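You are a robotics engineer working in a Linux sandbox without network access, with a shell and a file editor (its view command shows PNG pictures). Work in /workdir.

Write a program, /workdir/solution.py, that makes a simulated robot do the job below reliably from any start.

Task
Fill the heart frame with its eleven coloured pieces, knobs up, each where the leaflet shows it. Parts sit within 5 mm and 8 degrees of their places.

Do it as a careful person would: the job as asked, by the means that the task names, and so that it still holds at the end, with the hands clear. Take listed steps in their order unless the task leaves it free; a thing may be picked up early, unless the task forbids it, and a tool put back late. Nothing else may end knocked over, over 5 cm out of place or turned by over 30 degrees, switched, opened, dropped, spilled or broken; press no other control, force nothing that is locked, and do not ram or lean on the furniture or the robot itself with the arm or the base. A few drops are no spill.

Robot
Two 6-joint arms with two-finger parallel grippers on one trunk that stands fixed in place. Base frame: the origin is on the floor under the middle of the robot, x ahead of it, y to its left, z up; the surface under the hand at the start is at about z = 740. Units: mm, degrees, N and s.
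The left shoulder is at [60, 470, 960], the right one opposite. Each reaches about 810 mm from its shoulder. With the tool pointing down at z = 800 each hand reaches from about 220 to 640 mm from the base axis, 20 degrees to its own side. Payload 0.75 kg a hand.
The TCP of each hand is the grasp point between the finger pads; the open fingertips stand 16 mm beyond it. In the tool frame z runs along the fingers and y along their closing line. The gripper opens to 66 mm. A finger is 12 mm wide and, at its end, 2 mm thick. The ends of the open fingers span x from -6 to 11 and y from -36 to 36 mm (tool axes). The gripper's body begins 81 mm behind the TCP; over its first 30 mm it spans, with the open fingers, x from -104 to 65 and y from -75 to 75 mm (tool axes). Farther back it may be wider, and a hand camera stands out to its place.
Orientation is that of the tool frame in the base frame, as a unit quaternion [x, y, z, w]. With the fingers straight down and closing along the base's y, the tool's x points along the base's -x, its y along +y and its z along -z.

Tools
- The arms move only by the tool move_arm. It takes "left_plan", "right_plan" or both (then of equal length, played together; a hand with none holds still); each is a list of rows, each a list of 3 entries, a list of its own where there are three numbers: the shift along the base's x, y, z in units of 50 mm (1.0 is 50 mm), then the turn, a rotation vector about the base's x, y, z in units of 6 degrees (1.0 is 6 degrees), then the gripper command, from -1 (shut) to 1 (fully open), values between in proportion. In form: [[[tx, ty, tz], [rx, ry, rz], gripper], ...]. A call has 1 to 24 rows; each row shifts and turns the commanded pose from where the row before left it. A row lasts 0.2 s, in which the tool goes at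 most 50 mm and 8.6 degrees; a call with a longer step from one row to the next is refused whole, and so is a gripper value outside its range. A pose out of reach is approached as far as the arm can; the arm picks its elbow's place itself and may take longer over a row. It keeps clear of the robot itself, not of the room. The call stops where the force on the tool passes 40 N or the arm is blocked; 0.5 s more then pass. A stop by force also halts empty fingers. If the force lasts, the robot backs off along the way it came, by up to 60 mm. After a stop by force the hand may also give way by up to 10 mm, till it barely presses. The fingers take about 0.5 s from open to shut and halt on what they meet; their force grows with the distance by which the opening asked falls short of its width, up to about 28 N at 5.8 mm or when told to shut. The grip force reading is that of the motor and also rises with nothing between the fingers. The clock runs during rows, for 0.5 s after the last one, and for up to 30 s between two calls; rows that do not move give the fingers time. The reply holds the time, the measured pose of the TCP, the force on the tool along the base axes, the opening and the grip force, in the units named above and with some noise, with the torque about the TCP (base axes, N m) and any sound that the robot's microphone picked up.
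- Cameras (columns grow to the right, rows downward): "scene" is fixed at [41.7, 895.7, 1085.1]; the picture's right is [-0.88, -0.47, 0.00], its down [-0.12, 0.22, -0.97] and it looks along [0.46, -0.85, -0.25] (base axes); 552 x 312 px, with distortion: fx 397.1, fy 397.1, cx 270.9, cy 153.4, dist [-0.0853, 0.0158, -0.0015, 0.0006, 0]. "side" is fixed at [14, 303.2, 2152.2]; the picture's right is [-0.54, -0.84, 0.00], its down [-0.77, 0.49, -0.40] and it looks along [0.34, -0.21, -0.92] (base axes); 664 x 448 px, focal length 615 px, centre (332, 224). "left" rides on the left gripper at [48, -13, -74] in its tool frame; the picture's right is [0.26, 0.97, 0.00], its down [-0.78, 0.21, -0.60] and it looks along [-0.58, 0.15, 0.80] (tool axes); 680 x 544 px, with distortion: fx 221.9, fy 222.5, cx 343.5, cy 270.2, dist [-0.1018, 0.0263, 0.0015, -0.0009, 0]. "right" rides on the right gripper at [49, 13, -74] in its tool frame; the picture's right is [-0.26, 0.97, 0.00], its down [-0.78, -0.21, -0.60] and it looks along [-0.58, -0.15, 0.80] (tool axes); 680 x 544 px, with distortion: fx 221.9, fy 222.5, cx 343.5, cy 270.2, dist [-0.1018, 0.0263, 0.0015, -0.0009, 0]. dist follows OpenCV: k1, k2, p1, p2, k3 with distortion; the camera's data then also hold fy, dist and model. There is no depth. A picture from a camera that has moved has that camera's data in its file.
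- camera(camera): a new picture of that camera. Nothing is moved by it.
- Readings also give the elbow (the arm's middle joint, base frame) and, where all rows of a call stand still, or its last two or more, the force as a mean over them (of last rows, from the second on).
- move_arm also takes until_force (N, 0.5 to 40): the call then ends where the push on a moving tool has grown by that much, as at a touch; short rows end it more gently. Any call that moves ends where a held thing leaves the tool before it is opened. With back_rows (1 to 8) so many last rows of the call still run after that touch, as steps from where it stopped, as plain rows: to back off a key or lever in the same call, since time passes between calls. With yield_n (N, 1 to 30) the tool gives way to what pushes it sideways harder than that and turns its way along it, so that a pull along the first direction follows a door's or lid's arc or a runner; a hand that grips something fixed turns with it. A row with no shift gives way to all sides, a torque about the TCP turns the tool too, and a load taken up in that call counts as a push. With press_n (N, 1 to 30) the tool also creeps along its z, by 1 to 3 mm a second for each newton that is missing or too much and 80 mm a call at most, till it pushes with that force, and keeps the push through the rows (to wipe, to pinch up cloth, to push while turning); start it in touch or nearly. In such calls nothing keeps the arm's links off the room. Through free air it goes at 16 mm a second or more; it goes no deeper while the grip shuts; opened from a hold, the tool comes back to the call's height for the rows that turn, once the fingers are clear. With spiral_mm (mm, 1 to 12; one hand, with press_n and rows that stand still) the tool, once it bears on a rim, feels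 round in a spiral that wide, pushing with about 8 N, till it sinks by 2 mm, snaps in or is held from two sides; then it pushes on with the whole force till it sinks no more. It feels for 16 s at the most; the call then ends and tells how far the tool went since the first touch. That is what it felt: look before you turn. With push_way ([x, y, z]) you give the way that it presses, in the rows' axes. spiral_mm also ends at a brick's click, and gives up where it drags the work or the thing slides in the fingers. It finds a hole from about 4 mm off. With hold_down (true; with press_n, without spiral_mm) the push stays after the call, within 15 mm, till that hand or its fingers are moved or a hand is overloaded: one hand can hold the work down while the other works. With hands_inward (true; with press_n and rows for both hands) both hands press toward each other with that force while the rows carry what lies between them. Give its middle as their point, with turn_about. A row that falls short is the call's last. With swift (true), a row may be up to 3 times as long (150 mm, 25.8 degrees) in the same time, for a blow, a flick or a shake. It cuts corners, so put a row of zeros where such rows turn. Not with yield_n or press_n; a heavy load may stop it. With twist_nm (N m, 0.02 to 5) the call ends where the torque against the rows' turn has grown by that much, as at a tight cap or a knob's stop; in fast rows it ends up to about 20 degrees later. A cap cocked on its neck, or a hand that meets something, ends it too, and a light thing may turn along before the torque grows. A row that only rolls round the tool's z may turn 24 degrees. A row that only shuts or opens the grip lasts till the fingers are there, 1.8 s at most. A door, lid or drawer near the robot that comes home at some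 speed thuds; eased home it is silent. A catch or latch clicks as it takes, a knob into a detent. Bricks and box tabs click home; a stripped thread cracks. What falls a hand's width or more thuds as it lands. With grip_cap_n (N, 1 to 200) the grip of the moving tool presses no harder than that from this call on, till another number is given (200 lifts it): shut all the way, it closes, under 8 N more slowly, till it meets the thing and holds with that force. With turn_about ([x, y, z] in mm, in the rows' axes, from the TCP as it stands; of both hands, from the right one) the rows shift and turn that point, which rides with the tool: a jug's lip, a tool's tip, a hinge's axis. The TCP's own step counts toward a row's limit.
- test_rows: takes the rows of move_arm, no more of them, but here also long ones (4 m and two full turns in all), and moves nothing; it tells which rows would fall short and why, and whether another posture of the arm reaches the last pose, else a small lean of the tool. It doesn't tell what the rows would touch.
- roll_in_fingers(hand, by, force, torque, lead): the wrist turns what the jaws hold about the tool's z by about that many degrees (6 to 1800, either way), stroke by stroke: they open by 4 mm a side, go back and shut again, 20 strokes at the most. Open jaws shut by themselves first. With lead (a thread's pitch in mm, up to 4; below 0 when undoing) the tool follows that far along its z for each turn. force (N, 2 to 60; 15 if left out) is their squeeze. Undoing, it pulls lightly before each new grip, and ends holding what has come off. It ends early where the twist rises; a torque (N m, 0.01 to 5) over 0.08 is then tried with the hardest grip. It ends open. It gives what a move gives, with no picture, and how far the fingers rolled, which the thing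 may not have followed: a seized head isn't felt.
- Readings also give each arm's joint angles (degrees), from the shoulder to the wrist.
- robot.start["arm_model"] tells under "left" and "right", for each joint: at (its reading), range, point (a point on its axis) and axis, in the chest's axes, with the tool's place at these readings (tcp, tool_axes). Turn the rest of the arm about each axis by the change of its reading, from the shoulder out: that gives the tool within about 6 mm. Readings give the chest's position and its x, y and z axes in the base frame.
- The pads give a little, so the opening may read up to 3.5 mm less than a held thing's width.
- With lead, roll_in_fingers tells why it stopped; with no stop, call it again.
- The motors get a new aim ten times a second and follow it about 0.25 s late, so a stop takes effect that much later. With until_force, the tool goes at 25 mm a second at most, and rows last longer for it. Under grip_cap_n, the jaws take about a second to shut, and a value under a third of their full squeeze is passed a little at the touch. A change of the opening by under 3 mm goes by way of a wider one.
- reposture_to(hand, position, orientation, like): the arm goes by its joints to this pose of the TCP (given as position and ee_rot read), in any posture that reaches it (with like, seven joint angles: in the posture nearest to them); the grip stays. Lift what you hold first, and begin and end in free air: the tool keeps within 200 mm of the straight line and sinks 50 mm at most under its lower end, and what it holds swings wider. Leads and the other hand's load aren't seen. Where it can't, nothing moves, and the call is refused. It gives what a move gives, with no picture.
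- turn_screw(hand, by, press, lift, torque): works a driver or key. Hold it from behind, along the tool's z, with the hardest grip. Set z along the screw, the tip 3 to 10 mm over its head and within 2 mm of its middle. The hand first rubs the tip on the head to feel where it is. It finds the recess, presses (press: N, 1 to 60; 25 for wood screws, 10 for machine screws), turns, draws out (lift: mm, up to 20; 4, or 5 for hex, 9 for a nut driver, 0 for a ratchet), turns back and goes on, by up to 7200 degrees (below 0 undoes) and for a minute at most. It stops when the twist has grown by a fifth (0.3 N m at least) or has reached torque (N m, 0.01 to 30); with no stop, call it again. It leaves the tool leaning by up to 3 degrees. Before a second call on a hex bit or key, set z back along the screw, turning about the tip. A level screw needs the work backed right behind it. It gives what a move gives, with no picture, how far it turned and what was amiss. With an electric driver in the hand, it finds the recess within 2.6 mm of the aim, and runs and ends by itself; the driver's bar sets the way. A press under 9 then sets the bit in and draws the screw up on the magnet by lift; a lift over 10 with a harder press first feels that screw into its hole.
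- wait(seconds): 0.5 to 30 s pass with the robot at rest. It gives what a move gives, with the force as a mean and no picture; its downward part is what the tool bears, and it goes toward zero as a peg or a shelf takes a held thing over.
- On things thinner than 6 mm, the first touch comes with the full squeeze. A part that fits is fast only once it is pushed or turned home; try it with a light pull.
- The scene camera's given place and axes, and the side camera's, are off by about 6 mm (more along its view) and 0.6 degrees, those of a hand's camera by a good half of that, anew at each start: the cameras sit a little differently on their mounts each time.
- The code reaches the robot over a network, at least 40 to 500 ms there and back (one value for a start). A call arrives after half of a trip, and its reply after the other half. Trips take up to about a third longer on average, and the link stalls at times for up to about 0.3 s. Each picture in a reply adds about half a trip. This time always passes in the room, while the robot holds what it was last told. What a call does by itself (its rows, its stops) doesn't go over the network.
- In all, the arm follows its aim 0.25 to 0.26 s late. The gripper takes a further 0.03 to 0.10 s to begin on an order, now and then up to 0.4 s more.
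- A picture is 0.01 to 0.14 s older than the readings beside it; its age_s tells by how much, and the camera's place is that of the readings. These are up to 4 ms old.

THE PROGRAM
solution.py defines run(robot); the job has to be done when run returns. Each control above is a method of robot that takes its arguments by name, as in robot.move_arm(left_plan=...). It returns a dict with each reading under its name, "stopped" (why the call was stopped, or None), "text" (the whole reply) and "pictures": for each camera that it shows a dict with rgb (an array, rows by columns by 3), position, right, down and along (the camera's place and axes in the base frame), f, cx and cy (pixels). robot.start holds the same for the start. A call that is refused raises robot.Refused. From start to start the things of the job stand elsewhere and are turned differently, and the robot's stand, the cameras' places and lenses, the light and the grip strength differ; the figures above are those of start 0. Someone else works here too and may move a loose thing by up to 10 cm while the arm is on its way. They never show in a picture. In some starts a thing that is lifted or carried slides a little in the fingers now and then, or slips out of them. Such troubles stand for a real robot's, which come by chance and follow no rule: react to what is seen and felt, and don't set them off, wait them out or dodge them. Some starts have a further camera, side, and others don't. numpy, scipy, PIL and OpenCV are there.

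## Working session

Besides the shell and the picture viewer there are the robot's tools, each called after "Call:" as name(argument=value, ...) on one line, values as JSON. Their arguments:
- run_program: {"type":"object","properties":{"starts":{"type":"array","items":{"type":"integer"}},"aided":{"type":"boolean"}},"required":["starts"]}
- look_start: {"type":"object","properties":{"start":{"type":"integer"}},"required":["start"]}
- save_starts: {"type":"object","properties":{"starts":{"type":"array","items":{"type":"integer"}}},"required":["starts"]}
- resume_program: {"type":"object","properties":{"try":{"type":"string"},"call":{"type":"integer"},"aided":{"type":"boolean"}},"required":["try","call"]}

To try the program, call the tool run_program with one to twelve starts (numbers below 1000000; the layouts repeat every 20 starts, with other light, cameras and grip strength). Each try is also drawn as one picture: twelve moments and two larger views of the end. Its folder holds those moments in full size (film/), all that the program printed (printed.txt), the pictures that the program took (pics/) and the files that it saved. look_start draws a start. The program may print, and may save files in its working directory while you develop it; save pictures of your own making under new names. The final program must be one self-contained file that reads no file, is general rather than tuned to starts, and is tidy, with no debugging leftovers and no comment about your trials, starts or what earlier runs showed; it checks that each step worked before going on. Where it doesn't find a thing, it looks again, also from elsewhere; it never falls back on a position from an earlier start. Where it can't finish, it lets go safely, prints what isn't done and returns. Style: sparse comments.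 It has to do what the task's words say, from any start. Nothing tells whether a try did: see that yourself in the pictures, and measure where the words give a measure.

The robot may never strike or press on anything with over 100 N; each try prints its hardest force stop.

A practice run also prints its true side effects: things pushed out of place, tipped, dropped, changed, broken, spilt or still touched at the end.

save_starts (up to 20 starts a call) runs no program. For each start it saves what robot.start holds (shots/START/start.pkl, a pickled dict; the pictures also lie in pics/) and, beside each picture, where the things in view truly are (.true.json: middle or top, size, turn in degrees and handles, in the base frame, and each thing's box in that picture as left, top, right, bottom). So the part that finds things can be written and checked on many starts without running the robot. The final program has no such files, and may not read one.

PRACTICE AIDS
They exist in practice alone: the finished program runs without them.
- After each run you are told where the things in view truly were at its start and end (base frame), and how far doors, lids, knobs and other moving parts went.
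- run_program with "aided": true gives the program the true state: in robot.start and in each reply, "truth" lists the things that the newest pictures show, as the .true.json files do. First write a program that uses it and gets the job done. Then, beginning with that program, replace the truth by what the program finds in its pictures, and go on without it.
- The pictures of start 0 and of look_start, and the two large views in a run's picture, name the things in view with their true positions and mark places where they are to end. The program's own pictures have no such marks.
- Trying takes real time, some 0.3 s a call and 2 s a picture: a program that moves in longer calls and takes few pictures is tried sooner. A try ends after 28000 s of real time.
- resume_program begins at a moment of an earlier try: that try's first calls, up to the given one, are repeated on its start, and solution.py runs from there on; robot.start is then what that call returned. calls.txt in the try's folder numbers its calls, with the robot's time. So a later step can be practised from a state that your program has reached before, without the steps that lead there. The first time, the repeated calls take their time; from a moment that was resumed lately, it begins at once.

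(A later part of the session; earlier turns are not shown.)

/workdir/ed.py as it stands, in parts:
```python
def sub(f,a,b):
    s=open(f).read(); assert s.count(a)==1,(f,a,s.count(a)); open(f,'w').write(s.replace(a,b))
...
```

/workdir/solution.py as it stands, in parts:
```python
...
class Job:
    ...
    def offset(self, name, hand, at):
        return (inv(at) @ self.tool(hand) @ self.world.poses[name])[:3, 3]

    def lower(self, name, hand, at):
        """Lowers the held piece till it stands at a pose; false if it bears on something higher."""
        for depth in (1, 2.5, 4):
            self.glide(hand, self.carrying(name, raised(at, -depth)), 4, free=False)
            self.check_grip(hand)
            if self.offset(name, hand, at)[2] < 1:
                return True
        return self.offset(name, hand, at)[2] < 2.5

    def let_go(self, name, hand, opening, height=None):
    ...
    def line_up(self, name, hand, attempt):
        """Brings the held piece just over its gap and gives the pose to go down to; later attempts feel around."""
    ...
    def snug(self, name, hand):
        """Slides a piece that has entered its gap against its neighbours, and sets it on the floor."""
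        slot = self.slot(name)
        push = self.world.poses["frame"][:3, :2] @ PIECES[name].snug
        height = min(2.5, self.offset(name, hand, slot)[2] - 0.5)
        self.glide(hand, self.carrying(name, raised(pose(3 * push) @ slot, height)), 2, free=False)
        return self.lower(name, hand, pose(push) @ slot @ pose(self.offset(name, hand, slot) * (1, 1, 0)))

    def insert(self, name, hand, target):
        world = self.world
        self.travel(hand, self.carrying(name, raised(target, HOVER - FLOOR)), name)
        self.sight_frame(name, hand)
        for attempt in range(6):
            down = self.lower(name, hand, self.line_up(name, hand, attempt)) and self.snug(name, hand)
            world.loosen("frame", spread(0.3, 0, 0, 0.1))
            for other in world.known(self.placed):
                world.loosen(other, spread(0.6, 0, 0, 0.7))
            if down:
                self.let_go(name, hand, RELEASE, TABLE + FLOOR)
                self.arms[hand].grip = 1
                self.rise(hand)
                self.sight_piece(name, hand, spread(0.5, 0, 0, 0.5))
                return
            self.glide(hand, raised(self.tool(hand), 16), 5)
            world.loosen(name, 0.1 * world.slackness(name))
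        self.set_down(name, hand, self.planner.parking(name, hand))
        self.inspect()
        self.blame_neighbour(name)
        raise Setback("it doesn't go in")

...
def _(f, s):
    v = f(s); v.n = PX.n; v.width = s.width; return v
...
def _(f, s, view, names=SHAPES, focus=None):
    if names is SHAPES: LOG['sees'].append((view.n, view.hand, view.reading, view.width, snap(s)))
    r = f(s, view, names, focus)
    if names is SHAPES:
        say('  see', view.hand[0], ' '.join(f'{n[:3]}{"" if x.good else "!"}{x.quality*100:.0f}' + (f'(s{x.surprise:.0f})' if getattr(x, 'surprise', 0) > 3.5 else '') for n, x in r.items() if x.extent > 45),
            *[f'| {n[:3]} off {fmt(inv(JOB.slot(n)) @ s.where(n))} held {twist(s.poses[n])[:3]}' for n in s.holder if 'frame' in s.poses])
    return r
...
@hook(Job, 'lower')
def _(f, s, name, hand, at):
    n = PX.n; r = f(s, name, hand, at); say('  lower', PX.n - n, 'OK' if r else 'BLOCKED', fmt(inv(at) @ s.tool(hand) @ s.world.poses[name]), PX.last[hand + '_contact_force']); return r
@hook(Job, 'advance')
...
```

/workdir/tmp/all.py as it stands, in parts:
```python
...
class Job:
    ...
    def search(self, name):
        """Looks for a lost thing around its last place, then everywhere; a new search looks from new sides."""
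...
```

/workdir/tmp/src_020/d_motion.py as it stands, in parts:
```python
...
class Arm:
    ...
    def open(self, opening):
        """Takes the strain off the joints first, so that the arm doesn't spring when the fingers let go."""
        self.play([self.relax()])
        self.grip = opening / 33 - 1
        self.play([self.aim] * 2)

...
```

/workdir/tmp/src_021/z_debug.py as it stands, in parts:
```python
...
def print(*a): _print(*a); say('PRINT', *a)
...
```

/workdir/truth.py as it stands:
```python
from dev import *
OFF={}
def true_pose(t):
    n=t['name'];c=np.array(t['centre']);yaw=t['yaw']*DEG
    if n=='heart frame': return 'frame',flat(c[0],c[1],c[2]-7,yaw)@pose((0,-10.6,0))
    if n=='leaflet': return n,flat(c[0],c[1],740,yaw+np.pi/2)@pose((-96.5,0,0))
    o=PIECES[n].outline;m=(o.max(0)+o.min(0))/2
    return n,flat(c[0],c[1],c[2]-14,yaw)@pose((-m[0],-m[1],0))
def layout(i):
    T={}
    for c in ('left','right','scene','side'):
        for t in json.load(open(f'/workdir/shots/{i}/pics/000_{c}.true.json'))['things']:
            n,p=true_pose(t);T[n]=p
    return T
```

```bash
cd /workdir && cat > tmp/lw.py <<'E'
import glob,re,numpy as np
rows=[]
for f in sorted(glob.glob('runs/0*/debug.txt')):
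    k=int(f.split('/')[1][:3])
    if k<12: continue
    L=open(f).read().split('\n'); cur=[]; 
    for i,l in enumerate(L):
        if 'PLAN' in l: cur=[]; final='final' in l
        m=re.search(r'lower (\d+) (OK|BLOCKED) \[(.*?)\] \[(.*?)\]',l)
        if m:
            v=list(map(float,m[3].split())); F=list(map(float,m[4].split(',')))
            cur.append((int(m[1]),m[2],v[2],F,i))
        if 'DONE' in l and len(cur)>=2:
            a,b=cur[-2:]
            rows.append((f.split('/')[1],l.split('DONE')[1].split('[')[0].strip(),a[0],a[2],b[0],b[2],b[3],l.split('[')[-1],L[i-1][:150]))
            cur=[]
print(len(rows))
z=np.array([r[5] for r in rows]); print(np.histogram(z,[-9,-1,0,0.5,0.99,1.25,1.5,1.75,2,2.5]))
z=np.array([r[3] for r in rows]); print(np.histogram(z,[-9,-1,0,0.5,0.99,1.25,1.5,1.75,2,2.5]))
for r in rows:
    if r[5]>=1: print(*r[:8])
E
python3 tmp/lw.py; cat ev.py | head -40
```

```text
433
(array([  3,  58, 140, 186,  27,   7,   6,   2,   4]), array([-9.  , -1.  ,  0.  ,  0.5 ,  0.99,  1.25,  1.5 ,  1.75,  2.  ,
        2.5 ]))
(array([237, 130,  36,  20,   4,   0,   2,   3,   1]), array([-9.  , -1.  ,  0.  ,  0.5 ,  0.99,  1.25,  1.5 ,  1.75,  2.  ,
        2.5 ]))
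013_start28 yellow triangle 2 -0.2 3 1.6 [-10.7, 10.4, 8.1]  0.4 -1.4  0.1  0.   0.1]
013_start34 white triangle 1 -0.7 3 1.5 [-1.2, -0.8, 14.0]  0.9 -0.3  0.2  0.4  0.1]
014_start102 green triangle 1 -1.7 3 1.4 [3.0, -1.9, 0.7] 0.6 1.5 0.1 0.2 0. ]
014_start103 yellow triangle 2 -0.7 3 1.3 [-1.8, -1.5, 3.8] -1.1  0.9  0.2 -0.3  0. ]
014_start104 yellow triangle 2 -2.0 1 1.0 [-2.1, 3.1, 1.5] -0.1 -0.4  0.1 -0.1  0.1]
014_start104 brown quadrant 2 -0.2 3 2.0 [0.0, 0.6, 4.8]  0.2 -0.8  0.2 -0.8  0.1]
014_start105 yellow triangle 1 -0.5 3 1.4 [2.6, 3.3, 11.0] -1.5  1.6  0.1 -0.7  0. ]
014_start105 brown quadrant 2 -1.4 1 1.0 [-2.4, -4.1, 1.5] -0.5  0.8  0.2 -1.7  0. ]
014_start107 red square 1 -1.1 1 1.0 [-3.6, 4.4, 2.5] -2.7 -1.3  0.2 -0.   0.2]
014_start108 white triangle 1 -3.0 1 1.0 [-7.0, -9.3, 4.8]  0.8 -2.8  0.2 -0.4  0. ]
014_start109 purple triangle 1 -0.4 1 1.0 [6.0, 7.2, -0.3]  1.2 -1.   0.2  0.2  0. ]
014_start109 black quadrant 2 0.6 3 1.2 [-7.5, 8.1, 5.7] 3.4 0.2 0.2 0.1 0. ]
014_start110 purple triangle 1 0.7 3 2.2 [-0.2, 0.7, 8.5] -1.5 -0.1  0.1  0.1  0. ]
014_start110 white triangle 1 -0.3 3 1.1 [-2.2, -1.7, 5.4] -2.2  1.   0.3  0.   0. ]
014_start110 black quadrant 1 -1.3 3 1.6 [-4.0, -3.1, 3.0] -0.   0.4  0.3  0.5  0. ]
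014_start111 white triangle 1 -1.3 3 1.9 [-3.4, -3.3, 9.0] -2.1  1.4  0.   0.2  0. ]
014_start111 pink wedge 1 -0.9 3 1.2 [-4.5, -3.7, 7.6]  2.1  0.2  0.1 -0.5  0.1]
015_start107 green triangle 2 0.8 3 2.0 [-2.4, 0.7, 8.4]  1.2  0.4  0.1 -0.1  0.1]
015_start112 pink wedge 1 -0.7 3 1.1 [-1.9, -1.1, 11.2] -0.8  1.1  0.4 -0.   0.1]
015_start113 yellow triangle 1 -0.5 1 1.0 [1.0, 1.1, 1.5] -0.3 -1.4  0.3  0.2  0. ]
015_start115 brown quadrant 3 -0.8 3 1.2 [-12.1, -10.3, 9.5] -0.3 -1.5  0.3  0.6  0.1]
015_start115 white triangle 1 0.2 1 1.0 [-1.5, -1.6, 2.7] -2.9 -2.4  0.3 -0.1  0.1]
015_start117 purple triangle 1 -0.2 1 1.0 [1.4, 3.0, -1.6]  1.3 -1.4  0.1  0.3  0. ]
015_start118 blue rhomboid 1 -2.3 1 1.0 [4.1, -5.0, -2.8]  1.4 -0.1  0.1  0.3  0. ]
015_start118 white triangle 1 -1.9 1 1.0 [-1.8, -1.3, 8.3]  1.9  1.   0.2 -0.4  0. ]
016_start113 pink wedge 1 -1.4 3 1.9 [-0.4, -1.4, 13.0] -1.6  1.   0.4  0.8  0.1]
017_start120 green triangle 1 -0.2 1 1.0 [-0.1, -0.3, 2.3] -1.  -0.7  0.2  0.   0.1]
017_start122 pink wedge 1 -0.7 2 1.0 [-2.2, -2.0, 8.6] -1.4  0.2  0.4  1.   0.1]
019_start122 green triangle 2 0.1 3 1.4 [-0.7, 2.1, 3.2]  0.6  0.  -0.1  0.3  0. ]
020_start124 purple triangle 1 -1.5 1 1.0 [-4.3, -6.2, 2.9] -2.9  2.4  0.1 -0.1  0. ]
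020_start124 pink wedge 1 -2.0 3 1.2 [-7.7, 7.1, 9.9] 0.8 0.5 0.2 0.8 0. ]
020_start125 red square 1 -1.2 1 1.0 [-3.9, -6.6, 3.4] -0.6 -1.4  0.1  0.1  0. ]
020_start125 white triangle 1 -3.0 3 1.1 [-0.5, -0.7, 7.4]  0.6  0.9  0.  -1.5  0. ]
020_start125 black quadrant 1 -0.7 3 2.3 [-3.0, 3.2, 8.9]  1.   1.2  0.  -1.2  0.1]
020_start125 teal wedge 1 -1.8 3 1.4 [-4.2, -3.8, 7.0] -2.4  0.6 -0.   0.5  0.1]
022_start346 green triangle 1 -3.1 1 1.0 [-2.1, 4.2, 2.8] -0.7  1.1  0.1 -0.4  0. ]
022_start346 pink wedge 1 -1.4 3 1.3 [-4.2, -3.5, 8.7] -0.5 -0.4  0.3 -0.1  0.1]
023_start130 yellow triangle 1 -1.5 3 1.3 [-1.7, -1.6, 4.6] -2.3  0.8  0.1  0.1  0. ]
023_start130 black quadrant 3 1.8 3 1.5 [-14.1, -12.1, 11.8] -1.2  0.4  0.2 -0.1  0. ]
023_start131 green triangle 1 -2.0 1 1.0 [-0.2, 0.2, 3.4] -0.2 -1.2  0.1  0.   0. ]
023_start131 pink wedge 1 -1.5 1 1.0 [0.6, -0.2, 5.3]  2.4  0.2  0.1 -0.3  0. ]
023_start132 purple triangle 1 -1.9 1 1.0 [1.2, 0.0, 3.5]  0.5 -1.1  0.1 -0.1  0. ]
023_start132 white triangle 1 -0.0 3 1.7 [2.7, 2.0, 9.2] -2.1  0.1  0.4  0.9  0.1]
023_start133 orange quadrant 3 1.1 3 1.5 [-3.4, -1.4, 6.9] -0.9  0.8  0.3  0.5  0.1]
023_start133 black quadrant 1 -0.5 1 1.0 [-3.0, -4.0, 2.9] -1.   0.6  0.3  0.9  0.1]
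023_start133 teal wedge 1 -1.8 1 1.0 [-1.8, -1.1, 3.9] 0.6 1.4 0.4 0.2 0.1]
from truth import *
def track(L):
    T={};out=[]
    for i,c in enumerate([(0,0,L['start'])]+L['calls']):
        for t in c[2].get('truth') or []:
            n,p=true_pose(t);T[n]=p
        out.append(dict(T))
    return out
def offs(T):
    r={}
    for n in PIECES:
        if n not in T: continue
        s=T['frame']@flat(*PIECES[n].slot,FLOOR)@PIECES[n].twins;s=s[np.abs(wrap(heading(s)-heading(T[n]))).argmin()];o=inv(s)@T[n];r[n]=np.r_[o[:3,3],heading(o)/DEG]
    return r
if __name__=='__main__':
  for d in sorted(sum([glob.glob(f'/workdir/runs/{a}*') for a in sys.argv[1:]],[])):
    L=pickle.load(open(d+'/log.pkl','rb'));tr=track(L)
    if 'frame' not in tr[-1]: continue
    o=offs(tr[-1]);print(d.split('/')[-1],' '.join(f'{n[:3]} {norm(v[:2]):.1f}/{v[3]:.0f}'+(f'z{v[2]:.0f}' if abs(v[2])>.6 else '') for n,v in o.items()))
```

```bash
cd /workdir && cat >> tmp/lw.py <<'E'
print('---first')
for r in rows:
    if r[3]>=1: print(*r[:8]); print('     ',r[8])
E
python3 tmp/lw.py | sed -n '/---first/,$p'; sed -n 186,200p runs/023_start130/debug.txt | cut -c1-200
```

```text
---first
013_start37 brown quadrant 3 1.8 1 -0.3 [-5.0, -7.6, 5.0] -0.6  1.1  0.3 -2.1  0.1]
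      [443 833s]   see r fra88 gre81 pur81(s4) blu84 bro88 whi84 bla90 lea91
014_start106 red square 1 1.0 1 0.7 [1.3, 0.6, 2.8] -0.6  0.7  0.1 -0.1  0. ]
      [49 91s]   see r fra89 red87 yel85 bla90 lea94 tea85 blu89
014_start106 brown quadrant 3 1.9 1 -0.6 [2.9, 2.1, 6.6]  1.5 -1.8  0.3 -1.   0.1]
      [266 372s]   see r fra87 bro83 pur80 gre80 whi60 blu87 bla88 lea83
014_start107 orange quadrant 1 1.0 1 -0.8 [5.3, -7.0, -2.3] 0.6 0.  0.4 0.6 0.2]
      [731 1091s]   see l fra85 yel92 blu!44 ora89 whi86 pin83 lea92 bro89
015_start113 brown quadrant 3 1.7 2 -0.1 [0.0, -2.4, 5.1] -0.9  1.2  0.3 -2.1  0. ]
      [558 1393s]   see r fra83 pur88 red!40 bro83 blu62 whi91 yel92 lea92
015_start115 purple triangle 1 1.0 1 0.0 [-2.0, -1.2, 3.3] -0.3 -1.   0.3 -0.7  0.1]
      [155 253s]   see r fra91 pur90 gre87 red91 yel92 lea94 tea85 bla90 ora89 blu88
020_start123 teal wedge 3 1.7 3 0.1 [-2.1, -2.3, 2.8] -0.4  1.8  0.4  0.1  0.1]
      [759 1264s]   see r fra93 tea86 ora80 whi83 blu83 lea95 bla85 yel92 pur90 bro89 red91 gre87 pin78
023_start130 brown quadrant 3 2.2 1 -0.1 [4.2, 2.9, 5.4]  0.8 -1.4  0.1 -0.9  0. ]
      [310 436s]   see r fra79 bro77 pur79 whi82 gre83 blu86 red84 yel88 lea95 bla91 pin!0
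023_start130 black quadrant 3 1.8 3 1.5 [-14.1, -12.1, 11.8] -1.2  0.4  0.2 -0.1  0. ]
      [437 608s]   see r fra87 blu75 whi84(s4) pur86 gre92 bla53 bro90 lea91
023_start133 orange quadrant 3 1.1 3 1.5 [-3.4, -1.4, 6.9] -0.9  0.8  0.3  0.5  0.1]
      [427 608s]   see r fra92 ora88 yel93 blu83(s4) whi65(s4) red88 pur88 gre74 bro88 lea95 bla92 tea57
[402 572s]   align 1 [-1.5 -1.  -1.2  0.1  0.1  0.4] -> [-0.3 -0.8 -0.7  0.3  0.1  0.1]
[407 576s]   see r fra79 bla90 red93 gre87 pur87 bro85 lea96 | bla off [ -91.5 -217.4   42.2   17.     0.3] held [13.7 -0.1 29.8]
[409 579s]   see r fra88 bla81 blu68 whi76 pur82 gre91 bro85 lea93 tea84 | bla off [ 1.2  0.9 43.8  0.1  0.1] held [13.7 -0.1 29.9]
[411 581s]   see r fra84 blu64 whi74 pur78 gre92 bla82 bro81 lea94 tea86 | bla off [-5.1  1.3 18.7  0.4  1. ] held [13.7 -0.1 29.9]
[415 585s]   align 4 [-0.5 -3.8 -4.7 -0.4  0.9  0.1] -> [ 0.5 -0.6  1.3  0.  -0.   0. ]
[416 585s]   see r fra83 blu67 whi69 pur81 gre91 bla82 bro85 lea94 tea86 | bla off [-1.1  0.5 11.7  0.5  0.1] held [13.7 -0.1 29.9]
[420 590s]   align 4 [ 1.  -0.2  2.3  0.1  0.   0. ] -> [ 1.2  0.1  3.6  0.1 -0.1 -0.2]
[421 590s]   see r fra82 blu64 whi75 pur79 gre91 bla81 bro88 lea93 tea86 | bla off [-0.4  0.2  9.9  0.6  0.1] held [13.7 -0.1 29.9]
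[425 594s]   align 4 [1.1 0.7 4.1 0.1 0.  0.4] -> [-0.4  0.2 -1.5  0.2 -0.   0.1]
[428 598s]   lower 3 OK [-0.7  0.6  1.8  0.2  0.3] [-15.0, -11.7, 10.4]
[432 603s]   lower 3 OK [-0.1 -0.4  1.5  0.3  0.1] [-14.1, -12.1, 11.8]
[437 608s]   see r fra87 blu75 whi84(s4) pur86 gre92 bla53 bro90 lea91
[437 608s] DONE black quadrant [-1.2  0.4  0.2 -0.1  0. ]
[437 608s] PLAN teal wedge left lean 0 stage [ 350.    0.  740. -110.    0.] from [ 507.4  270.2  740.  -109.4    0.1]
[440 619s]   see l tea79 fra!42 bro74 gre79 bla70 red69 blu69
```

```bash
cd /workdir && python3 - <<'E'
from ed import *
sub(J,'''    def lower(self, name, hand, at):
''','''    def lower(self, name, hand, at, slack=2.5):
''')
sub(J,'''        return self.offset(name, hand, at)[2] < 2.5
''','''        return self.offset(name, hand, at)[2] < slack
''')
sub(J,'''            down = self.lower(name, hand, self.line_up(name, hand, attempt)) and self.snug(name, hand)
''','''            entered = self.lower(name, hand, self.line_up(name, hand, attempt), 1.2 + 0.2 * attempt)
            down = entered and self.snug(name, hand)
''')
sub(Z,'''def _(f, s, name, hand, at):
    n = PX.n; r = f(s, name, hand, at);''','''def _(f, s, name, hand, at, *a):
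    n = PX.n; r = f(s, name, hand, at, *a);''')
E
./build.sh final && awk 'length>120' solution.py | wc -l && grep -n "open(\|pickle\|truth\|debug" solution.py; wc -l solution.py; diff tmp/final_021.py solution.py; cat src/a_geometry.py
```

```text
0
1770 solution.py
1578c1578
<     def lower(self, name, hand, at):
---
>     def lower(self, name, hand, at, slack=2.5):
1585c1585
<         return self.offset(name, hand, at)[2] < 2.5
---
>         return self.offset(name, hand, at)[2] < slack
1646c1646,1647
<             down = self.lower(name, hand, self.line_up(name, hand, attempt)) and self.snug(name, hand)
---
>             entered = self.lower(name, hand, self.line_up(name, hand, attempt), 1.2 + 0.2 * attempt)
>             down = entered and self.snug(name, hand)
1657a1659,1660
>         self.set_down(name, hand, self.planner.parking(name, hand))
>         self.inspect()
"""Fills the heart frame with its eleven pieces, guided by the two hand cameras."""
from collections import Counter
from itertools import product

import cv2
import numpy as np
from numpy.linalg import inv, norm
from scipy.linalg import block_diag
from scipy.ndimage import gaussian_filter1d
from scipy.spatial import ConvexHull
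from scipy.spatial.distance import cdist
from scipy.spatial.transform import Rotation

DEG = np.pi / 180
HANDS = ("left", "right")
TABLE = 740.0
PLATFORM_FRONT, PLATFORM_TOP = 190.0, 820.0
HOVER, OPENING, RELEASE = 50.0, 36.0, 20.0
STEEP = 54 * DEG

POCKET, OUTER, FLOOR, RIM = 58.0, 72.05, 6.0, 14.0
PLATE, KNOB_TOP, KNOB_RADIUS, INSET = 10.0, 28.0, 6.0, 0.5
SHEET_WIDTH, SHEET_DEPTH, SHEET_HEIGHT, STAND_DEPTH = 420.0, 134.0, 265.0, 193.0

# Camera mounts in the tool frame: position and rotation vector in degrees.
MOUNTS = {
    "left": ((48.5, -13.0, -74.0), (-31.16, -23.94, 72.41)),
    "right": ((48.5, 13.0, -74.0), (-25.66, -33.35, 100.83)),
}
# One finger in the tool frame, y measured from its pad.
FINGER_EDGES = (
    ((7.77, 2.16, 15.96), (18.33, 24.34, -36.0), (0, 1, 0.4), 16),
    ((9.48, -0.08, 15.99), (-1.74, -0.22, 15.68), (0, -0.5, 1), 3),
    ((-1.73, -0.2, 15.65), (-26.18, 6.54, -52.0), (-0.5, -1, 0), 16),
)
FINGER_PARTS = (
    [(9.5, 0, 16), (-1.8, 0, 16), (8, 2.2, 16), (-1.8, 2.2, 16), (20.5, 5.5, -42), (19.5, 26, -40),
     (-26, 6.5, -52), (-26, 28, -52)],
    [(x, y, z) for x, z in ((20, -40), (27, -45), (29.5, -53), (27, -60), (20, -65), (-26, -52), (-20, -65))
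     for y in (6, 27)],
    [(x, y, z) for x in (-20, 21) for y in (7, 28) for z in (-60, -85)],
)
PAD = np.array([2.5, 0, 9.0])
TOP, FOOT, KNOB = range(3)


def pose(position=(0, 0, 0), turn=(0, 0, 0)):
    position, turn = np.broadcast_arrays(np.asarray(position, float), np.asarray(turn, float))
    result = np.zeros(position.shape[:-1] + (4, 4))
    result[..., :3, :3] = Rotation.from_rotvec(turn.reshape(-1, 3).copy()).as_matrix().reshape(turn.shape + (3,))
    result[..., :3, 3] = position
    result[..., 3, 3] = 1
    return result


def about(axis, angle):
    return pose(turn=np.multiply.outer(angle, np.eye(3)["xyz".index(axis)]))


def flat(x, y, z, yaw=0.0):
    return pose(np.stack(np.broadcast_arrays(x, y, z), -1)) @ about("z", yaw)


def moved(start, step):
    return start @ pose(step[..., :3], step[..., 3:])


def twist(transform):
    return np.r_[transform[:3, 3], Rotation.from_matrix(transform[:3, :3]).as_rotvec()]


def adjoint(transform):
    turn = transform[:3, :3]
    return np.block([[turn, np.cross(transform[:3, 3], turn.T).T], [np.zeros((3, 3)), turn]])


def place(transform, points):
    return points @ np.swapaxes(transform[..., :3, :3], -1, -2) + transform[..., None, :3, 3]


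def heading(transform):
    return np.arctan2(-transform[..., 0, 1], transform[..., 1, 1])


def tilt(transform):
    return np.arccos(np.clip(transform[2, 2], -1, 1))


def cosine_between(poses, other):
    return (np.trace(poses[..., :3, :3] @ other[:3, :3].T, axis1=-2, axis2=-1) - 1) / 2


def wrap(angle):
    return (angle + np.pi) % (2 * np.pi) - np.pi


def ramp(value, low, high):
    return np.clip((value - low) / (high - low), 0, 1)


def spread(shift, height, lean, yaw):
    return np.diag(np.square([shift, shift, height, lean * DEG, lean * DEG, yaw * DEG]))


def lifted(points, height):
    return np.c_[points, np.full(len(points), float(height))]


def arc(centre, radius, first, last, step=11.25):
    angles = np.linspace(first, last, round(abs(last - first) / step) + 1) * DEG
    return [tuple(p) for p in centre + radius * np.c_[np.cos(angles), np.sin(angles)]]


def heart(radius):
    u = radius / np.sqrt(2)
    return np.array([(0, -2 * u)] + arc((u, u), radius, -45, 135) + arc((-u, u), radius, 45, 225)[1:])


def heart_distance(points, radius):
    u = radius / np.sqrt(2)
    x, y = np.abs(points[..., 0]), points[..., 1]
    return np.minimum((x + np.abs(y)) / np.sqrt(2), np.hypot(x - u, y - u)) - radius


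def outward(polygon):
    along = np.roll(polygon, -1, 0) - polygon
    return np.c_[along[:, 1], -along[:, 0]] / norm(along, axis=1)[:, None]


def shrunk(polygon, by):
    after = outward(polygon)
    before = np.roll(after, 1, 0)
    return polygon - by * (after + before) / (1 + (after * before).sum(1))[:, None]


def centroid(polygon):
    following = np.roll(polygon, -1, 0)
    areas = polygon[:, 0] * following[:, 1] - polygon[:, 1] * following[:, 0]
    return areas @ (polygon + following) / (3 * areas.sum())


def hull(points):
    return np.unique(ConvexHull(points).equations.round(5), axis=0)


def prism(polygon, low, high):
    return hull(np.vstack([lifted(polygon, low), lifted(polygon, high)]))


def outside(planes, points):
    return (points @ planes[:, :-1].T + planes[:, -1]).max(-1)


def crossed(planes, eye, points):
    """Whether the lines from the eye to the points pass through a convex solid."""
    start = planes[:, :3] @ eye + planes[:, 3]
    slope = (points - eye) @ planes[:, :3].T
    share = -start / np.where(np.abs(slope) < 1e-9, 1e-9, slope)
    enter = np.where(slope < -1e-9, share, 0).max(1).clip(0)
    leave = np.where(slope >= -1e-9, share, 1).min(1).clip(None, 1)
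    return enter < leave


def edge_marks(polygon, height, kind, spacing, facing=1):
    """Samples along an outline: point, direction, outward normal, kind, length."""
    rows = []
    for a, b, normal in zip(polygon, np.roll(polygon, -1, 0), facing * outward(polygon)):
        length = norm(b - a)
        margin = 2.0 if length > 20 else 0.0
        count = max(1, round((length - 2 * margin) / spacing))
        step = (length - 2 * margin) / count
        way = (b - a) / length
        rows += [[*(a + way * (margin + step * (i + 0.5))), height, *way, 0, *normal, 0, kind, step]
                 for i in range(count)]
    return np.array(rows)


def line_marks(a, b, normal, count):
    a, b = np.array(a, float), np.array(b, float)
    length = norm(b - a)
    return np.array([[*(a + (b - a) * t), *((b - a) / length), *normal, TOP, length / count]
                     for t in np.linspace(0.08, 0.88, count)])


def hue_saturation(rgb):
    a = rgb[..., 0] - (rgb[..., 1] + rgb[..., 2]) / 2
    b = (rgb[..., 1] - rgb[..., 2]) * 0.866
    return np.arctan2(b, a), np.hypot(a, b) / (rgb.max(-1) + 0.05)


def greyness(rgb):
    return ramp(hue_saturation(rgb)[1], 0.3, 0.15)


class Piece:
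    """A tile with its knob; the origin is under the knob, the axes are the frame's when in place."""
    evidence, wall, bevel, face = 12, PLATE, 0.5, PLATE

    def __init__(self, tile, colour, snug, symmetry=1):
        tile = np.array(tile, float)
        self.slot = centroid(tile)
        self.outline = shrunk(tile, INSET) - self.slot
        self.radius = norm(self.outline, axis=1).max()
        normals = outward(self.outline)
        self.sides = np.c_[normals, -(normals * self.outline).sum(1)]
        self.colour, self.snug = np.array(colour), np.array(snug, float)
        self.hue, self.saturation = hue_saturation(self.colour)
        self.value, self.grey = max(colour), self.saturation < 0.1
        self.white = self.grey and self.value > 1
        self.twins = about("z", np.arange(symmetry) * 2 * np.pi / symmetry)
        cap = np.array(arc((0, 0), KNOB_RADIUS, 0, 330, 30))
        self.marks = np.vstack([edge_marks(shrunk(self.outline, -0.15), PLATE - 0.75, TOP, 4),
                                edge_marks(shrunk(self.outline, 0.3), 0.8, FOOT, 4),
                                edge_marks(shrunk(cap, 0.75), KNOB_TOP - 0.9, KNOB, 4)])
        self.plate = prism(self.outline, 0.3, PLATE - 0.7)
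        self.knob = prism(cap * 1.15, PLATE, KNOB_TOP + 0.5)
        self.corners = np.vstack([lifted(self.outline, 0), lifted(self.outline, PLATE)])
        self.toppled = np.array([self.grounded(pose(turn=(-y * angle, x * angle, 0))) for x, y, c in self.sides
                                 for angle in (np.pi / 2, np.arctan2(KNOB_TOP - PLATE, KNOB_RADIUS + c))])

    def grounded(self, turn):
        """The pose with that turn whose lowest corner is at height zero."""
        return pose((0, 0, -place(turn, self.corners)[:, 2].min())) @ turn

    def tinted(self, rgb):
        hue, saturation = hue_saturation(rgb)
        return (ramp(np.abs(wrap(hue - self.hue)), 30 * DEG, 15 * DEG)
                * ramp(saturation, 0.2 * self.saturation, 0.5 * self.saturation))

    def likeness(self, rgb):
        value = rgb.max(-1)
        if not self.grey:
            return self.tinted(rgb) * ramp(np.abs(np.log((value + 0.01) / self.value)), 0.6, 0.3)
        return greyness(rgb) * (ramp(rgb.mean(-1), 1.0, 1.25) if self.white else ramp(value, 0.9, 0.55))

    def gate(self, inner, outer, rise, crease, kind):
        if not self.grey:
            trust = self.tinted(inner) * np.where(crease, rise < 0, 1 - 0.7 * self.tinted(outer))
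        elif self.white:
            trust = greyness(inner) * np.where(np.where(kind == TOP, rise < 0, rise > 0), 1, 0.75 * ~crease)
        else:
            trust = greyness(inner) * np.where(rise < 0, ramp(outer.max(-1), 0.8, 0.5) * (kind == TOP), ~crease)
        return np.where(kind == KNOB, greyness(inner), trust)


class Silhouette:
    """The outline of a toppled piece's plate, for an eye given in the piece's axes."""
    evidence, wall, bevel = 12, 0.0, 0.0

    def __init__(self, piece, eye):
        rays = (piece.corners - eye) @ np.linalg.svd(eye[None])[2].T
        ring = piece.corners[ConvexHull(rays[:, 1:] / rays[:, :1]).vertices]
        marks = []
        for a, b in zip(ring, np.roll(ring, -1, 0)):
            normal = np.cross(a - eye, b - eye)
            normal *= np.sign(normal @ (a - ring.mean(0))) / norm(normal)
            marks.append(line_marks(a, b, normal, int(norm(b - a) / 4) + 1))
        self.marks, self.gate = np.vstack(marks), piece.gate


class Frame:
    """The origin is under the middle of the heart's square, y points to the lobes."""
    evidence, wall, bevel, face = 30, RIM - FLOOR, 0.0, RIM
    outline = heart(OUTER)
    radius = norm(outline, axis=1).max()
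    marks = np.vstack([edge_marks(shrunk(outline, -0.4), RIM, TOP, 7),
                       edge_marks(shrunk(heart(POCKET), -INSET), FLOOR, FOOT, 9, facing=-1)])

    @staticmethod
    def gate(inner, outer, rise, crease, kind):
        return greyness(inner) * greyness(outer)


class Leaflet:
    """The origin is the middle of the sheet's foot, x points to its back."""
    evidence, wall, bevel = 8, 0.0, 0.0
    corners = np.array([(0, -0.5, 0), (0, 0.5, 0), (1, 0.5, 1), (1, -0.5, 1)]) * (
        SHEET_DEPTH, SHEET_WIDTH, SHEET_HEIGHT)
    marks = np.vstack([line_marks(corners[0], corners[1], (-0.45, 0, -0.9), 30),
                       line_marks(corners[1], corners[2], (0, 1, 0), 20),
                       line_marks(corners[0], corners[3], (0, -1, 0), 20)])
    solid = hull(np.vstack([corners, corners[:2] + (STAND_DEPTH, 0, 0)]))

    @staticmethod
    def gate(inner, outer, rise, crease, kind):
        return greyness(inner) * (rise < 0)


class Fingers:
    evidence, wall, bevel = 30, 0.0, 0.0
    parts = [hull(np.array(part, float)) for part in FINGER_PARTS]

    def __init__(self, opening):
        one = np.vstack([line_marks(*edge) for edge in FINGER_EDGES])
        one[:, 1] += opening / 2
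        self.marks = np.vstack([one, one * (1, -1, 1, 1, -1, 1, 1, -1, 1, 1, 1)])
        half = [planes @ pose((0, -opening / 2, 0)) for planes in self.parts]
        self.solids = half + [planes * (1, -1, 1, 1) for planes in half]

    @staticmethod
    def gate(inner, outer, rise, crease, kind):
        return ramp(inner.max(-1), 0.5, 0.35) * (rise > 0)


def leaflet_pieces():
    """The pieces in the leaflet's order: tile, colour against the table's, way to push it snug."""
    r, u = POCKET, POCKET / np.sqrt(2)
    left, right = (-u, u), (u, u)
    return {
        "red square": Piece([(0, -2 * u), (u, -u), (0, 0), (-u, -u)], (1.2, 0.37, 0.36), (0, -1), 4),
        "green triangle": Piece([(-2 * u, 0), (-u, -u), (0, 0)], (0.39, 0.87, 0.5), (0, -1)),
        "yellow triangle": Piece([(0, 0), (u, -u), (2 * u, 0)], (1.32, 1.2, 0.5), (0, -1)),
        "purple triangle": Piece([(-2 * u, 0), (0, 0), left], (0.73, 0.51, 0.98), (-0.3, -1)),
        "blue rhomboid": Piece([(0, 0), (2 * u, 0), right, left], (0.4, 0.6, 1.13), (-0.3, -1), 2),
        "white triangle": Piece([left, right, (0, 2 * u)], (1.4, 1.4, 1.36), (0, -1)),
        "brown quadrant": Piece([left] + arc(left, r, 135, 225), (0.84, 0.59, 0.46), (-0.4, -0.9)),
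        "orange quadrant": Piece([right] + arc(right, r, -45, 45), (1.35, 0.78, 0.33), (0.4, -0.9)),
        "black quadrant": Piece([left] + arc(left, r, 45, 135), (0.41, 0.41, 0.42), (0, 0)),
        "teal wedge": Piece([right] + arc(right, r, 45, 90), (0.42, 0.84, 0.84), (1, 0)),
        "pink wedge": Piece([right] + arc(right, r, 90, 135), (1.35, 0.82, 1.05), (0, 0)),
    }


PIECES = leaflet_pieces()
SHAPES = {"frame": Frame, "leaflet": Leaflet, **PIECES}


class Kinematics:
    """Waist, shoulder, elbow and a spherical wrist; angles in radians, poses may be stacked."""

    def __init__(self, start, hand):
        model = start["arm_model"][hand]
        points = np.array(model["point"], float)
        self.shoulder = points[1] + start["chest position"]
        self.upper, self.fore = norm(points[3] - points[1]), norm(points[5] - points[3])
        self.hand = norm(model["tcp"] - points[5])

    def wrist(self, tool):
        return tool[..., :3, 3] - self.hand * tool[..., :3, 2] - self.shoulder

    def joints(self, tool):
        wrist = self.wrist(tool)
        length = norm(wrist, axis=-1).clip(50, self.upper + self.fore - 0.01)
        waist = np.arctan2(wrist[..., 1], wrist[..., 0])
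        shoulder = (np.arctan2(norm(wrist[..., :2], axis=-1), wrist[..., 2])
                    - np.arccos((self.upper ** 2 + length ** 2 - self.fore ** 2) / (2 * self.upper * length)))
        elbow = np.arccos((length ** 2 - self.upper ** 2 - self.fore ** 2) / (2 * self.upper * self.fore))
        rest = about("y", -shoulder - elbow) @ about("z", -waist) @ tool
        return np.stack([waist, shoulder, elbow, np.arctan2(rest[..., 1, 2], rest[..., 0, 2]),
                         np.arccos(rest[..., 2, 2].clip(-1, 1)), np.arctan2(rest[..., 2, 1], -rest[..., 2, 0])], -1)

    def chain(self, joints):
        link, links = pose(self.shoulder), []
        for axis, angle, length in zip("zyyzyz", joints, (0, self.upper, self.fore, 0, 0, self.hand)):
            links.append(link)
            link = link @ about(axis, angle) @ pose((0, 0, length))
        return links, link

    def tool(self, joints):
        return self.chain(joints)[1]

    def jacobian(self, joints):
        """The tool's twist in its own axes for each joint."""
        links, tool = self.chain(joints)
        back = inv(tool)
        return np.array([adjoint(back @ link)[:, 3 + "xyz".index(axis)] for axis, link in zip("zyyzyz", links)]).T
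```

```bash
cd /workdir && cat src/b_vision.py src/c_world.py | head -330
```

```text
class View:
    """A hand camera's picture, balanced so that the table is about (1, 1, 1)."""

    def __init__(self, hand, picture, reading, opening):
        self.hand, self.reading, self.fingers = hand, reading, Fingers(opening)
        self.focal = np.array([picture["f"], picture.get("fy", picture["f"])])
        self.centre = np.array([picture["cx"], picture["cy"]])
        self.distortion = np.array(picture.get("dist", [0] * 5), float)
        rgb = np.asarray(picture["rgb"], np.float32)
        self.size = np.array(rgb.shape[1::-1])
        table = self.commonest_grey(rgb[:int(0.55 * self.size[1]):4, ::4].reshape(-1, 3).clip(1))
        self.rgb, self.ceiling = rgb / table, 255 / table
        self.free = np.ones(rgb.shape[:2], np.float32)

    @staticmethod
    def commonest_grey(samples):
        value = samples.max(1)
        lit = samples[(value >= 0.4 * np.percentile(value, 80)) & (value <= max(249, np.percentile(value, 30)))]
        tints, cast = np.log(lit / lit[:, 1:2]), np.zeros(3)
        for width in (0.3, 0.2, 0.12, 0.08, 0.05):
            weights = np.exp(-0.5 * np.square((tints - cast) / width).sum(1)) + 1e-12
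            cast = weights @ tints / weights.sum()
        return np.float32(np.exp(cast) * np.median(lit[weights > 0.3 * weights.max(), 1])).clip(20)

    def mask_fingers(self, mount):
        columns, rows = self.size // 4
        pixels = np.stack(np.meshgrid(np.arange(columns), np.arange(rows)), -1).reshape(-1, 1, 2) * 4 + 1.5
        matrix = np.array([[self.focal[0], 0, self.centre[0]], [0, self.focal[1], self.centre[1]], [0, 0, 1]])
        rays = place(mount, 300 * lifted(cv2.undistortPoints(pixels, matrix, self.distortion)[:, 0], 1))
        hidden = np.any([crossed(planes, mount[:3, 3], rays) for planes in self.fingers.solids], 0)
        hidden = cv2.resize(hidden.reshape(rows, columns).astype(np.float32), tuple(self.size))
        self.free = (cv2.dilate(hidden, np.ones((5, 5))) < 0.5).astype(np.float32)

    def project(self, points):
        x, y = np.moveaxis(points[..., :2] / points[..., 2:].clip(1), -1, 0).clip(-4, 4)
        k1, k2, p1, p2, k3 = self.distortion
        r2 = x * x + y * y
        gain = 1 + r2 * (k1 + r2 * (k2 + r2 * k3))
        return self.centre + self.focal * np.stack([x * gain + 2 * p1 * x * y + p2 * (r2 + 2 * x * x),
                                                    y * gain + 2 * p2 * x * y + p1 * (r2 + 2 * y * y)], -1)

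    def colours(self, pixels):
        return cv2.remap(self.rgb, pixels.astype(np.float32), None, cv2.INTER_LINEAR, borderMode=cv2.BORDER_REPLICATE)

    def clear(self, pixels):
        return cv2.remap(self.free, pixels.astype(np.float32), None, cv2.INTER_NEAREST)


class Trace:
    """Edges found across a shape's expected outline, and how a twist of the shape would shift that outline."""

    def __init__(self, view, shape, relative, hidden, prior):
        marks = shape.marks
        points, along, normal, kind, length = marks[:, :3], marks[:, 3:6], marks[:, 6:9], marks[:, 9], marks[:, 10]
        seen = place(relative, points)
        pixels = view.project(seen)

        def flow(step):
            return (view.project(seen + 0.05 * step @ relative[:3, :3].T) - pixels) / 0.05

        way = flow(along)
        scale = norm(way, axis=1) + 1e-9
        across = np.c_[way[:, 1], -way[:, 0]] / scale[:, None]
        slope = np.stack([(flow(axis) * across).sum(1) for axis in np.eye(3)], 1)
        sign = np.sign((slope * normal).sum(1))[:, None]
        across, slope = across * sign, slope * sign
        wall = -slope[:, 2] * shape.wall
        usable = np.where(kind == FOOT, wall > 1.5, (kind == KNOB) | (wall < 1.5) | (wall > 3))
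        usable &= (seen[:, 2] > 15) & (view.clear(pixels[None])[0] > 0) & ~hidden(points, kind)
        usable &= ((pixels > 4) & (pixels < view.size - 5)).all(1)
        self.count = int(usable.sum())
        if self.count < 6:
            return
        self.pixels, self.across, self.kind = pixels[usable], across[usable], kind[usable]
        self.slope = np.c_[slope, np.cross(points, slope)][usable]
        weight = (np.minimum(length * scale, 12) / 12 * np.where(kind == KNOB, 0.4, 1))[usable]
        self.extent = (length * scale)[usable & (kind == TOP)].sum()
        self.share = length[usable & (kind == TOP)].sum() / length[kind == TOP].sum()
        self.weight = weight * min(1, shape.evidence / weight.sum())
        self.doubt = np.sqrt(np.einsum("ni,ij,nj->n", self.slope, prior, self.slope))
        reach = int(np.clip(3 * self.doubt.max(), 3, 30)) + 3
        offsets = np.arange(-reach, reach + 0.25, 0.5)
        lines = self.pixels[:, None] + offsets[:, None] * self.across[:, None]
        aside = self.across[:, None, ::-1] * (1, -1)
        profile = sum(view.colours(lines + k * aside) for k in (-1, 0, 1)) / 3
        self.inside = profile[:, len(offsets) // 2 - 6]
        change = 2 * gaussian_filter1d(profile, 1.4, axis=1, order=1, mode="nearest")
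        size = norm(change, axis=2) / np.sqrt(3)
        before, after = np.roll(size, 1, 1), np.roll(size, -1, 1)
        crease = ((kind == TOP) & (wall > 3))[usable, None]
        self.faint = crease[:, 0] | (self.kind == KNOB)
        trust = shape.gate(np.roll(profile, 4, 1), np.roll(profile, -4, 1), change.sum(2), crease, self.kind[:, None])
        strength = trust * size ** 2 / (size ** 2 + 0.015 ** 2) * (size > before) * (size >= after) * view.clear(lines)
        strength *= 0.7 + 0.3 * size / (size + 0.06)
        strength[:, :4] = strength[:, -4:] = 0
        peaks = offsets + 0.25 * (before - after) / np.minimum(before - 2 * size + after, -1e-9)
        peaks -= crease * shape.bevel * (slope * ((0, 0, 1) - normal)).sum(1)[usable, None]
        best = np.argsort(-strength, 1)[:, :5]
        self.peaks, self.strength = np.take_along_axis(peaks, best, 1), np.take_along_axis(strength, best, 1)

    def match(self, steps, width):
        """For each twist and sample: how well it meets an edge, and where that edge is."""
        miss = self.peaks - (steps @ self.slope.T)[..., None]
        fits = self.strength * np.exp(-0.5 * (miss / width) ** 2)
        best = fits.argmax(2)
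        samples = np.arange(self.count)
        return fits.max(2), self.peaks[samples, best]

    def settle(self, steps, origin, stiffness, widths):
        for width in widths:
            fits, peaks = self.match(steps, width)
            weights = fits * self.weight / max(0.5, width / 2) ** 2
            information = np.einsum("kn,ni,nj->kij", weights, self.slope, self.slope)
            pull = (weights * peaks) @ self.slope + stiffness @ origin
            steps = np.linalg.solve(information + stiffness, pull[..., None])[..., 0]
        return steps, information


class Fit:
    """The twist that best lays a shape's outline on a picture's edges, given its prior covariance."""

    def __init__(self, view, shape, relative, prior, hidden):
        self.quality = self.extent = self.share = self.knob = 0.0
        self.prior, stiffness = prior, inv(prior)
        trace = Trace(view, shape, relative, lambda p, k: hidden(np.eye(4), p, k), prior)
        if trace.count < 6:
            return
        width = max(1.2, np.median(trace.doubt) / 2.5)
        draws = np.random.default_rng(0).normal(0, 1.25, (1200 if width > 1.2 else 150, 6))
        steps = np.vstack([np.zeros(6), draws @ np.linalg.cholesky(prior).T])

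        def merit(steps, width):
            return 4 * trace.match(steps, width)[0] @ trace.weight - 0.5 * ((steps @ stiffness) * steps).sum(1)

        steps = steps[np.r_[0, np.argsort(-merit(steps, width))[:24]]]
        steps = trace.settle(steps, np.zeros(6), stiffness, np.geomspace(width, 1, 7))[0]
        self.step = steps[merit(steps, 1).argmax()]
        for widths in ((2, 1.5, 1.2, 1), (1, 1, 0.8)):
            shift = moved(np.eye(4), self.step)
            trace = Trace(view, shape, relative @ shift, lambda p, k: hidden(shift, p, k), np.zeros((6, 6)))
            if trace.count < 6:
                return
            steps, information = trace.settle(np.zeros((1, 6)), -self.step, stiffness, widths)
            self.step = twist(moved(shift, steps[0]))
        matches, knob = trace.match(steps, 1.5)[0][0], trace.kind == KNOB
        self.quality = np.average(matches, weights=trace.weight * np.where(trace.faint, 0.3, 1))
        self.knob = matches[knob].mean() if knob.any() else 0.6
        self.face = trace.inside[trace.kind == TOP]
        self.information, self.extent, self.share = information[0], trace.extent, trace.share
        self.surprise = np.sqrt(self.step @ stiffness @ self.step)


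class Plan:
    """A picture redrawn as seen from above, for one height; rows run along x, columns along y."""
    cell = 2.0

    def __init__(self, world, view, height, centre, half):
        self.x, self.y = (np.arange(c - h, c + h, self.cell) for c, h in zip(centre, half))
        self.points = np.stack(np.broadcast_arrays(self.x[:, None], self.y, height), -1)
        camera = world.camera(view)
        seen = place(inv(camera), self.points)
        pixels = view.project(seen)
        self.eye, self.height = camera[:3, 3], height
        away = self.points - self.eye
        self.valid = view.clear(pixels) * (seen[..., 2] > 15) * (norm(away, axis=2) < -2.6 * away[..., 2])
        self.rgb, self.ceiling = view.colours(pixels), view.ceiling

    def even_out(self):
        """Divides by the table's own brightness nearby."""
        grey = np.where(self.valid > 0, self.rgb.mean(2), 1)
        coarse = cv2.medianBlur((grey[::4, ::4] * 128).clip(40, 255).astype(np.uint8), 17)
        self.rgb = self.rgb / cv2.resize(coarse / np.float32(128), grey.shape[::-1])[..., None].clip(0.7, 1.4)

    def edges(self):
        """Edge strength as a complex number with twice the edge's angle."""
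        grey = cv2.GaussianBlur(self.rgb.mean(2), (0, 0), 0.8)
        slope = (cv2.Sobel(grey, -1, 0, 1) + 1j * cv2.Sobel(grey, -1, 1, 0)) / 8
        return slope ** 2 / (np.abs(slope) ** 2 + 0.012 ** 2) * cv2.erode(self.valid, np.ones((5, 5), np.uint8))

    def shadow(self, points, spot):
        """Where points given from a spot on the table appear in the plan."""
        eye = self.eye - (*spot, TABLE)
        return (eye + (points - eye) * (self.eye[2] - self.height) / (eye[2] - points[..., 2:]))[..., :2]

    def stamp(self, points, half):
        image = np.zeros((2 * half + 1, 2 * half + 1), np.uint8)
        corners = cv2.convexHull(np.round((points[:, ::-1] / self.cell + half) * 16).astype(np.int32))
        cv2.fillPoly(image, [corners], 255, cv2.LINE_AA, 4)
        return image / np.float32(255)


def correlate(image, kernel):
    return cv2.filter2D(np.float32(image), -1, np.float32(kernel), borderType=cv2.BORDER_CONSTANT)


def summit(score):
    return np.unravel_index(score.argmax(), score.shape)


def has_colour(piece, samples, ceiling):
    """Whether no other piece suits the samples better, in somewhat more or less light."""
    tone, light = np.median(samples, 0), np.linspace(0.8, 1.2, 5)
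    if piece.grey:
        return tone.mean() > 0.7 if piece.white else tone.mean() < 0.9

    def misfit(other):
        return norm(np.minimum(np.outer(light, other.colour), ceiling) - tone, axis=1).min() + (other.tinted(tone) == 0)

    return min((other for other in PIECES.values() if not other.grey), key=misfit) is piece


def piece_guesses(plan, piece, allowed, toppled=False):
    """Likely poses of a piece: blobs of its colour, then the turns at which its plate covers them."""
    like = np.float32(piece.likeness(plan.rgb) * plan.valid * allowed)
    blobs = cv2.GaussianBlur(like, (0, 0), 4) - cv2.GaussianBlur(like, (0, 0), 14)
    half, slack = int(piece.radius / plan.cell) + 6, 10
    padded = np.pad(like, half + slack)
    turns, plate = about("z", np.arange(0, 360, 10) * DEG), lifted(piece.outline, PLATE)
    if toppled:
        turns, plate = (turns[:, None] @ piece.toppled).reshape(-1, 4, 4), piece.corners
    points = place(turns, np.vstack([(0, 0, plate[:, 2].mean()), plate]))
    guesses = []
    for _ in range(10 if piece.grey else 4):
        row, column = summit(blobs)
        if blobs[row, column] < (0.04 if piece.grey else 0.15):
            break
        near = np.s_[max(0, row - 15):row + 15, max(0, column - 15):column + 15]
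        blobs[max(0, row - 20):row + 20, max(0, column - 20):column + 20] = 0
        if not has_colour(piece, plan.rgb[near][like[near] >= 0.5 * like[near].max()], plan.ceiling):
            continue
        spot = plan.points[row, column, :2]
        patch = padded[row:row + 2 * (half + slack) + 1, column:column + 2 * (half + slack) + 1]
        shadows = plan.shadow(points, spot)
        scores = np.array([cv2.matchTemplate(patch, plan.stamp(shadow[1:] - shadow[0], half), cv2.TM_CCOEFF_NORMED)
                           for shadow in shadows])
        least = max(0.4, scores.max() - 0.1)
        for _ in range(5 if toppled else 3):
            turn, i, j = summit(scores)
            if scores[turn, i, j] < least:
                break
            x, y = spot + (np.array([i, j]) - slack) * plan.cell - shadows[turn, 0]
            guesses.append((scores[turn, i, j], pose((x, y, TABLE)) @ turns[turn]))
            scores[cosine_between(turns, turns[turn]) > np.cos(35 * DEG)] = 0
    return sorted(guesses, key=lambda guess: -guess[0])[:5]


def outline_guesses(plan, outlines, stride, weights=1.0):
    """Likely places of a thing, by the edges that run along its outlines."""
    edges = plan.edges() * weights
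    edges = [cv2.GaussianBlur(np.float32(part), (0, 0), (1 + stride) / 2)[::stride, ::stride]
             for part in (edges.real, edges.imag)]
    cell = stride * plan.cell
    marks = np.vstack([edge_marks(outline, 0, TOP, cell) for outline in outlines])
    half = int(norm(marks[:, :2], axis=1).max() / cell) + 2
    guesses = []
    for yaw in np.arange(0, 360, 5) * DEG:
        turn = np.exp(1j * yaw)
        cells = (marks[:, 0] + 1j * marks[:, 1]) * turn / cell
        kernel = np.zeros((2 * half + 1, 2 * half + 1), complex)
        np.add.at(kernel, (np.round(cells.real).astype(int) + half, np.round(cells.imag).astype(int) + half),
                  ((marks[:, 6] + 1j * marks[:, 7]) * turn) ** 2 / len(marks))
        score = correlate(edges[0], kernel.real) + correlate(edges[1], kernel.imag)
        row, column = summit(score)
        guesses.append((score[row, column], plan.x[stride * row], plan.y[stride * column], yaw))
    distinct = []
    for guess in sorted(guesses, reverse=True):
        apart = [np.subtract(guess, other) for other in distinct]
        if all(np.hypot(x, y) > 8 or abs(wrap(yaw)) > 7 * DEG for _, x, y, yaw in apart):
            distinct.append(guess)
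    return [(score, flat(x, y, TABLE, yaw)) for score, x, y, yaw in distinct[:3]]


def leaflet_guesses(plans):
    """The sheet's foot is a straight edge of known length, bright on its far side."""
    total = count = 0
    for plan in plans:
        grey = cv2.GaussianBlur(plan.rgb.min(2), (0, 0), 1.5)
        rise = np.roll(grey, -4, 0) - np.roll(grey, 4, 0)
        valid = cv2.erode(plan.valid, np.ones((11, 11), np.uint8))
        total, count = total + valid * np.tanh(rise / 0.15), count + valid
    rise = np.float32(total / (count + 0.5))[::2, ::2]
    cell = 2 * Plan.cell
    along = np.arange(-0.6 * SHEET_WIDTH, 0.6 * SHEET_WIDTH, cell)
    half = len(along) // 2 + 2
    guesses = []
    for yaw in np.arange(-40, 41, 1.5) * DEG:
        kernel = np.zeros((2 * half + 1, 2 * half + 1))
        cells = np.round(np.outer((-np.sin(yaw), np.cos(yaw)), along) / cell).astype(int) + half
        np.add.at(kernel, tuple(cells), np.where(np.abs(along) < SHEET_WIDTH / 2, 1, -1.5) * cell / SHEET_WIDTH)
        score = correlate(rise, kernel)
        row, column = summit(score)
        guesses.append((score[row, column], plans[0].x[2 * row], plans[0].y[2 * column], yaw))
    return sorted(guesses, reverse=True)[:3]


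class World:
    """A Kalman filter over the arms' reading errors, the camera mounts and the poses of all things."""
    ERROR = np.r_[np.array([0.4, 0.5, 0.6, 1, 1, 1.5, 0.5, 0.5]) * DEG, np.tile([3, 3, 3] + [1.5 * DEG] * 3, 2),
                  np.full(4, 1.5 * DEG)]
    DRIFT = spread(2, 2, 0.5, 0.5)
    LEANS = pose((0, 0, PLATE)) @ pose(turn=lifted(arc((0, 0), 30 * DEG, 0, 315, 45), 0)) @ pose((0, 0, -PLATE))

    def __init__(self, kinematics):
        self.kinematics = kinematics
        blocks = {}
        for hand in HANDS:
            blocks["error", hand] = np.diag(self.ERROR ** 2)
            blocks["drift", hand] = self.DRIFT
            blocks["mount", hand] = spread(2.5, 3.5, 0.3, 0.3)
        blocks.update({name: np.eye(6) for name in SHAPES})
        ends = np.cumsum([len(block) for block in blocks.values()])
        self.index = {key: slice(end - len(block), end) for (key, block), end in zip(blocks.items(), ends)}
        self.covariance = block_diag(*blocks.values())
        self.values = {key: np.zeros(len(block)) for key, block in blocks.items() if key[0] in ("error", "drift")}
        self.poses = {("mount", hand): pose(at, np.array(turn) * DEG) for hand, (at, turn) in MOUNTS.items()}
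        self.holder, self.posture, self.last_seen = {}, {}, {}

    def known(self, names=SHAPES):
        return [name for name in names if name in self.poses]

    def lost(self, name):
        return name in self.last_seen and name not in self.poses

    def error_basis(self, hand, reading):
        """The ways in which a tool may lie off its reading: joint zeros, sag, and offsets in tool and base axes."""
        arm = self.kinematics[hand]
        joints = arm.joints(reading)
        jacobian = arm.jacobian(joints)
```

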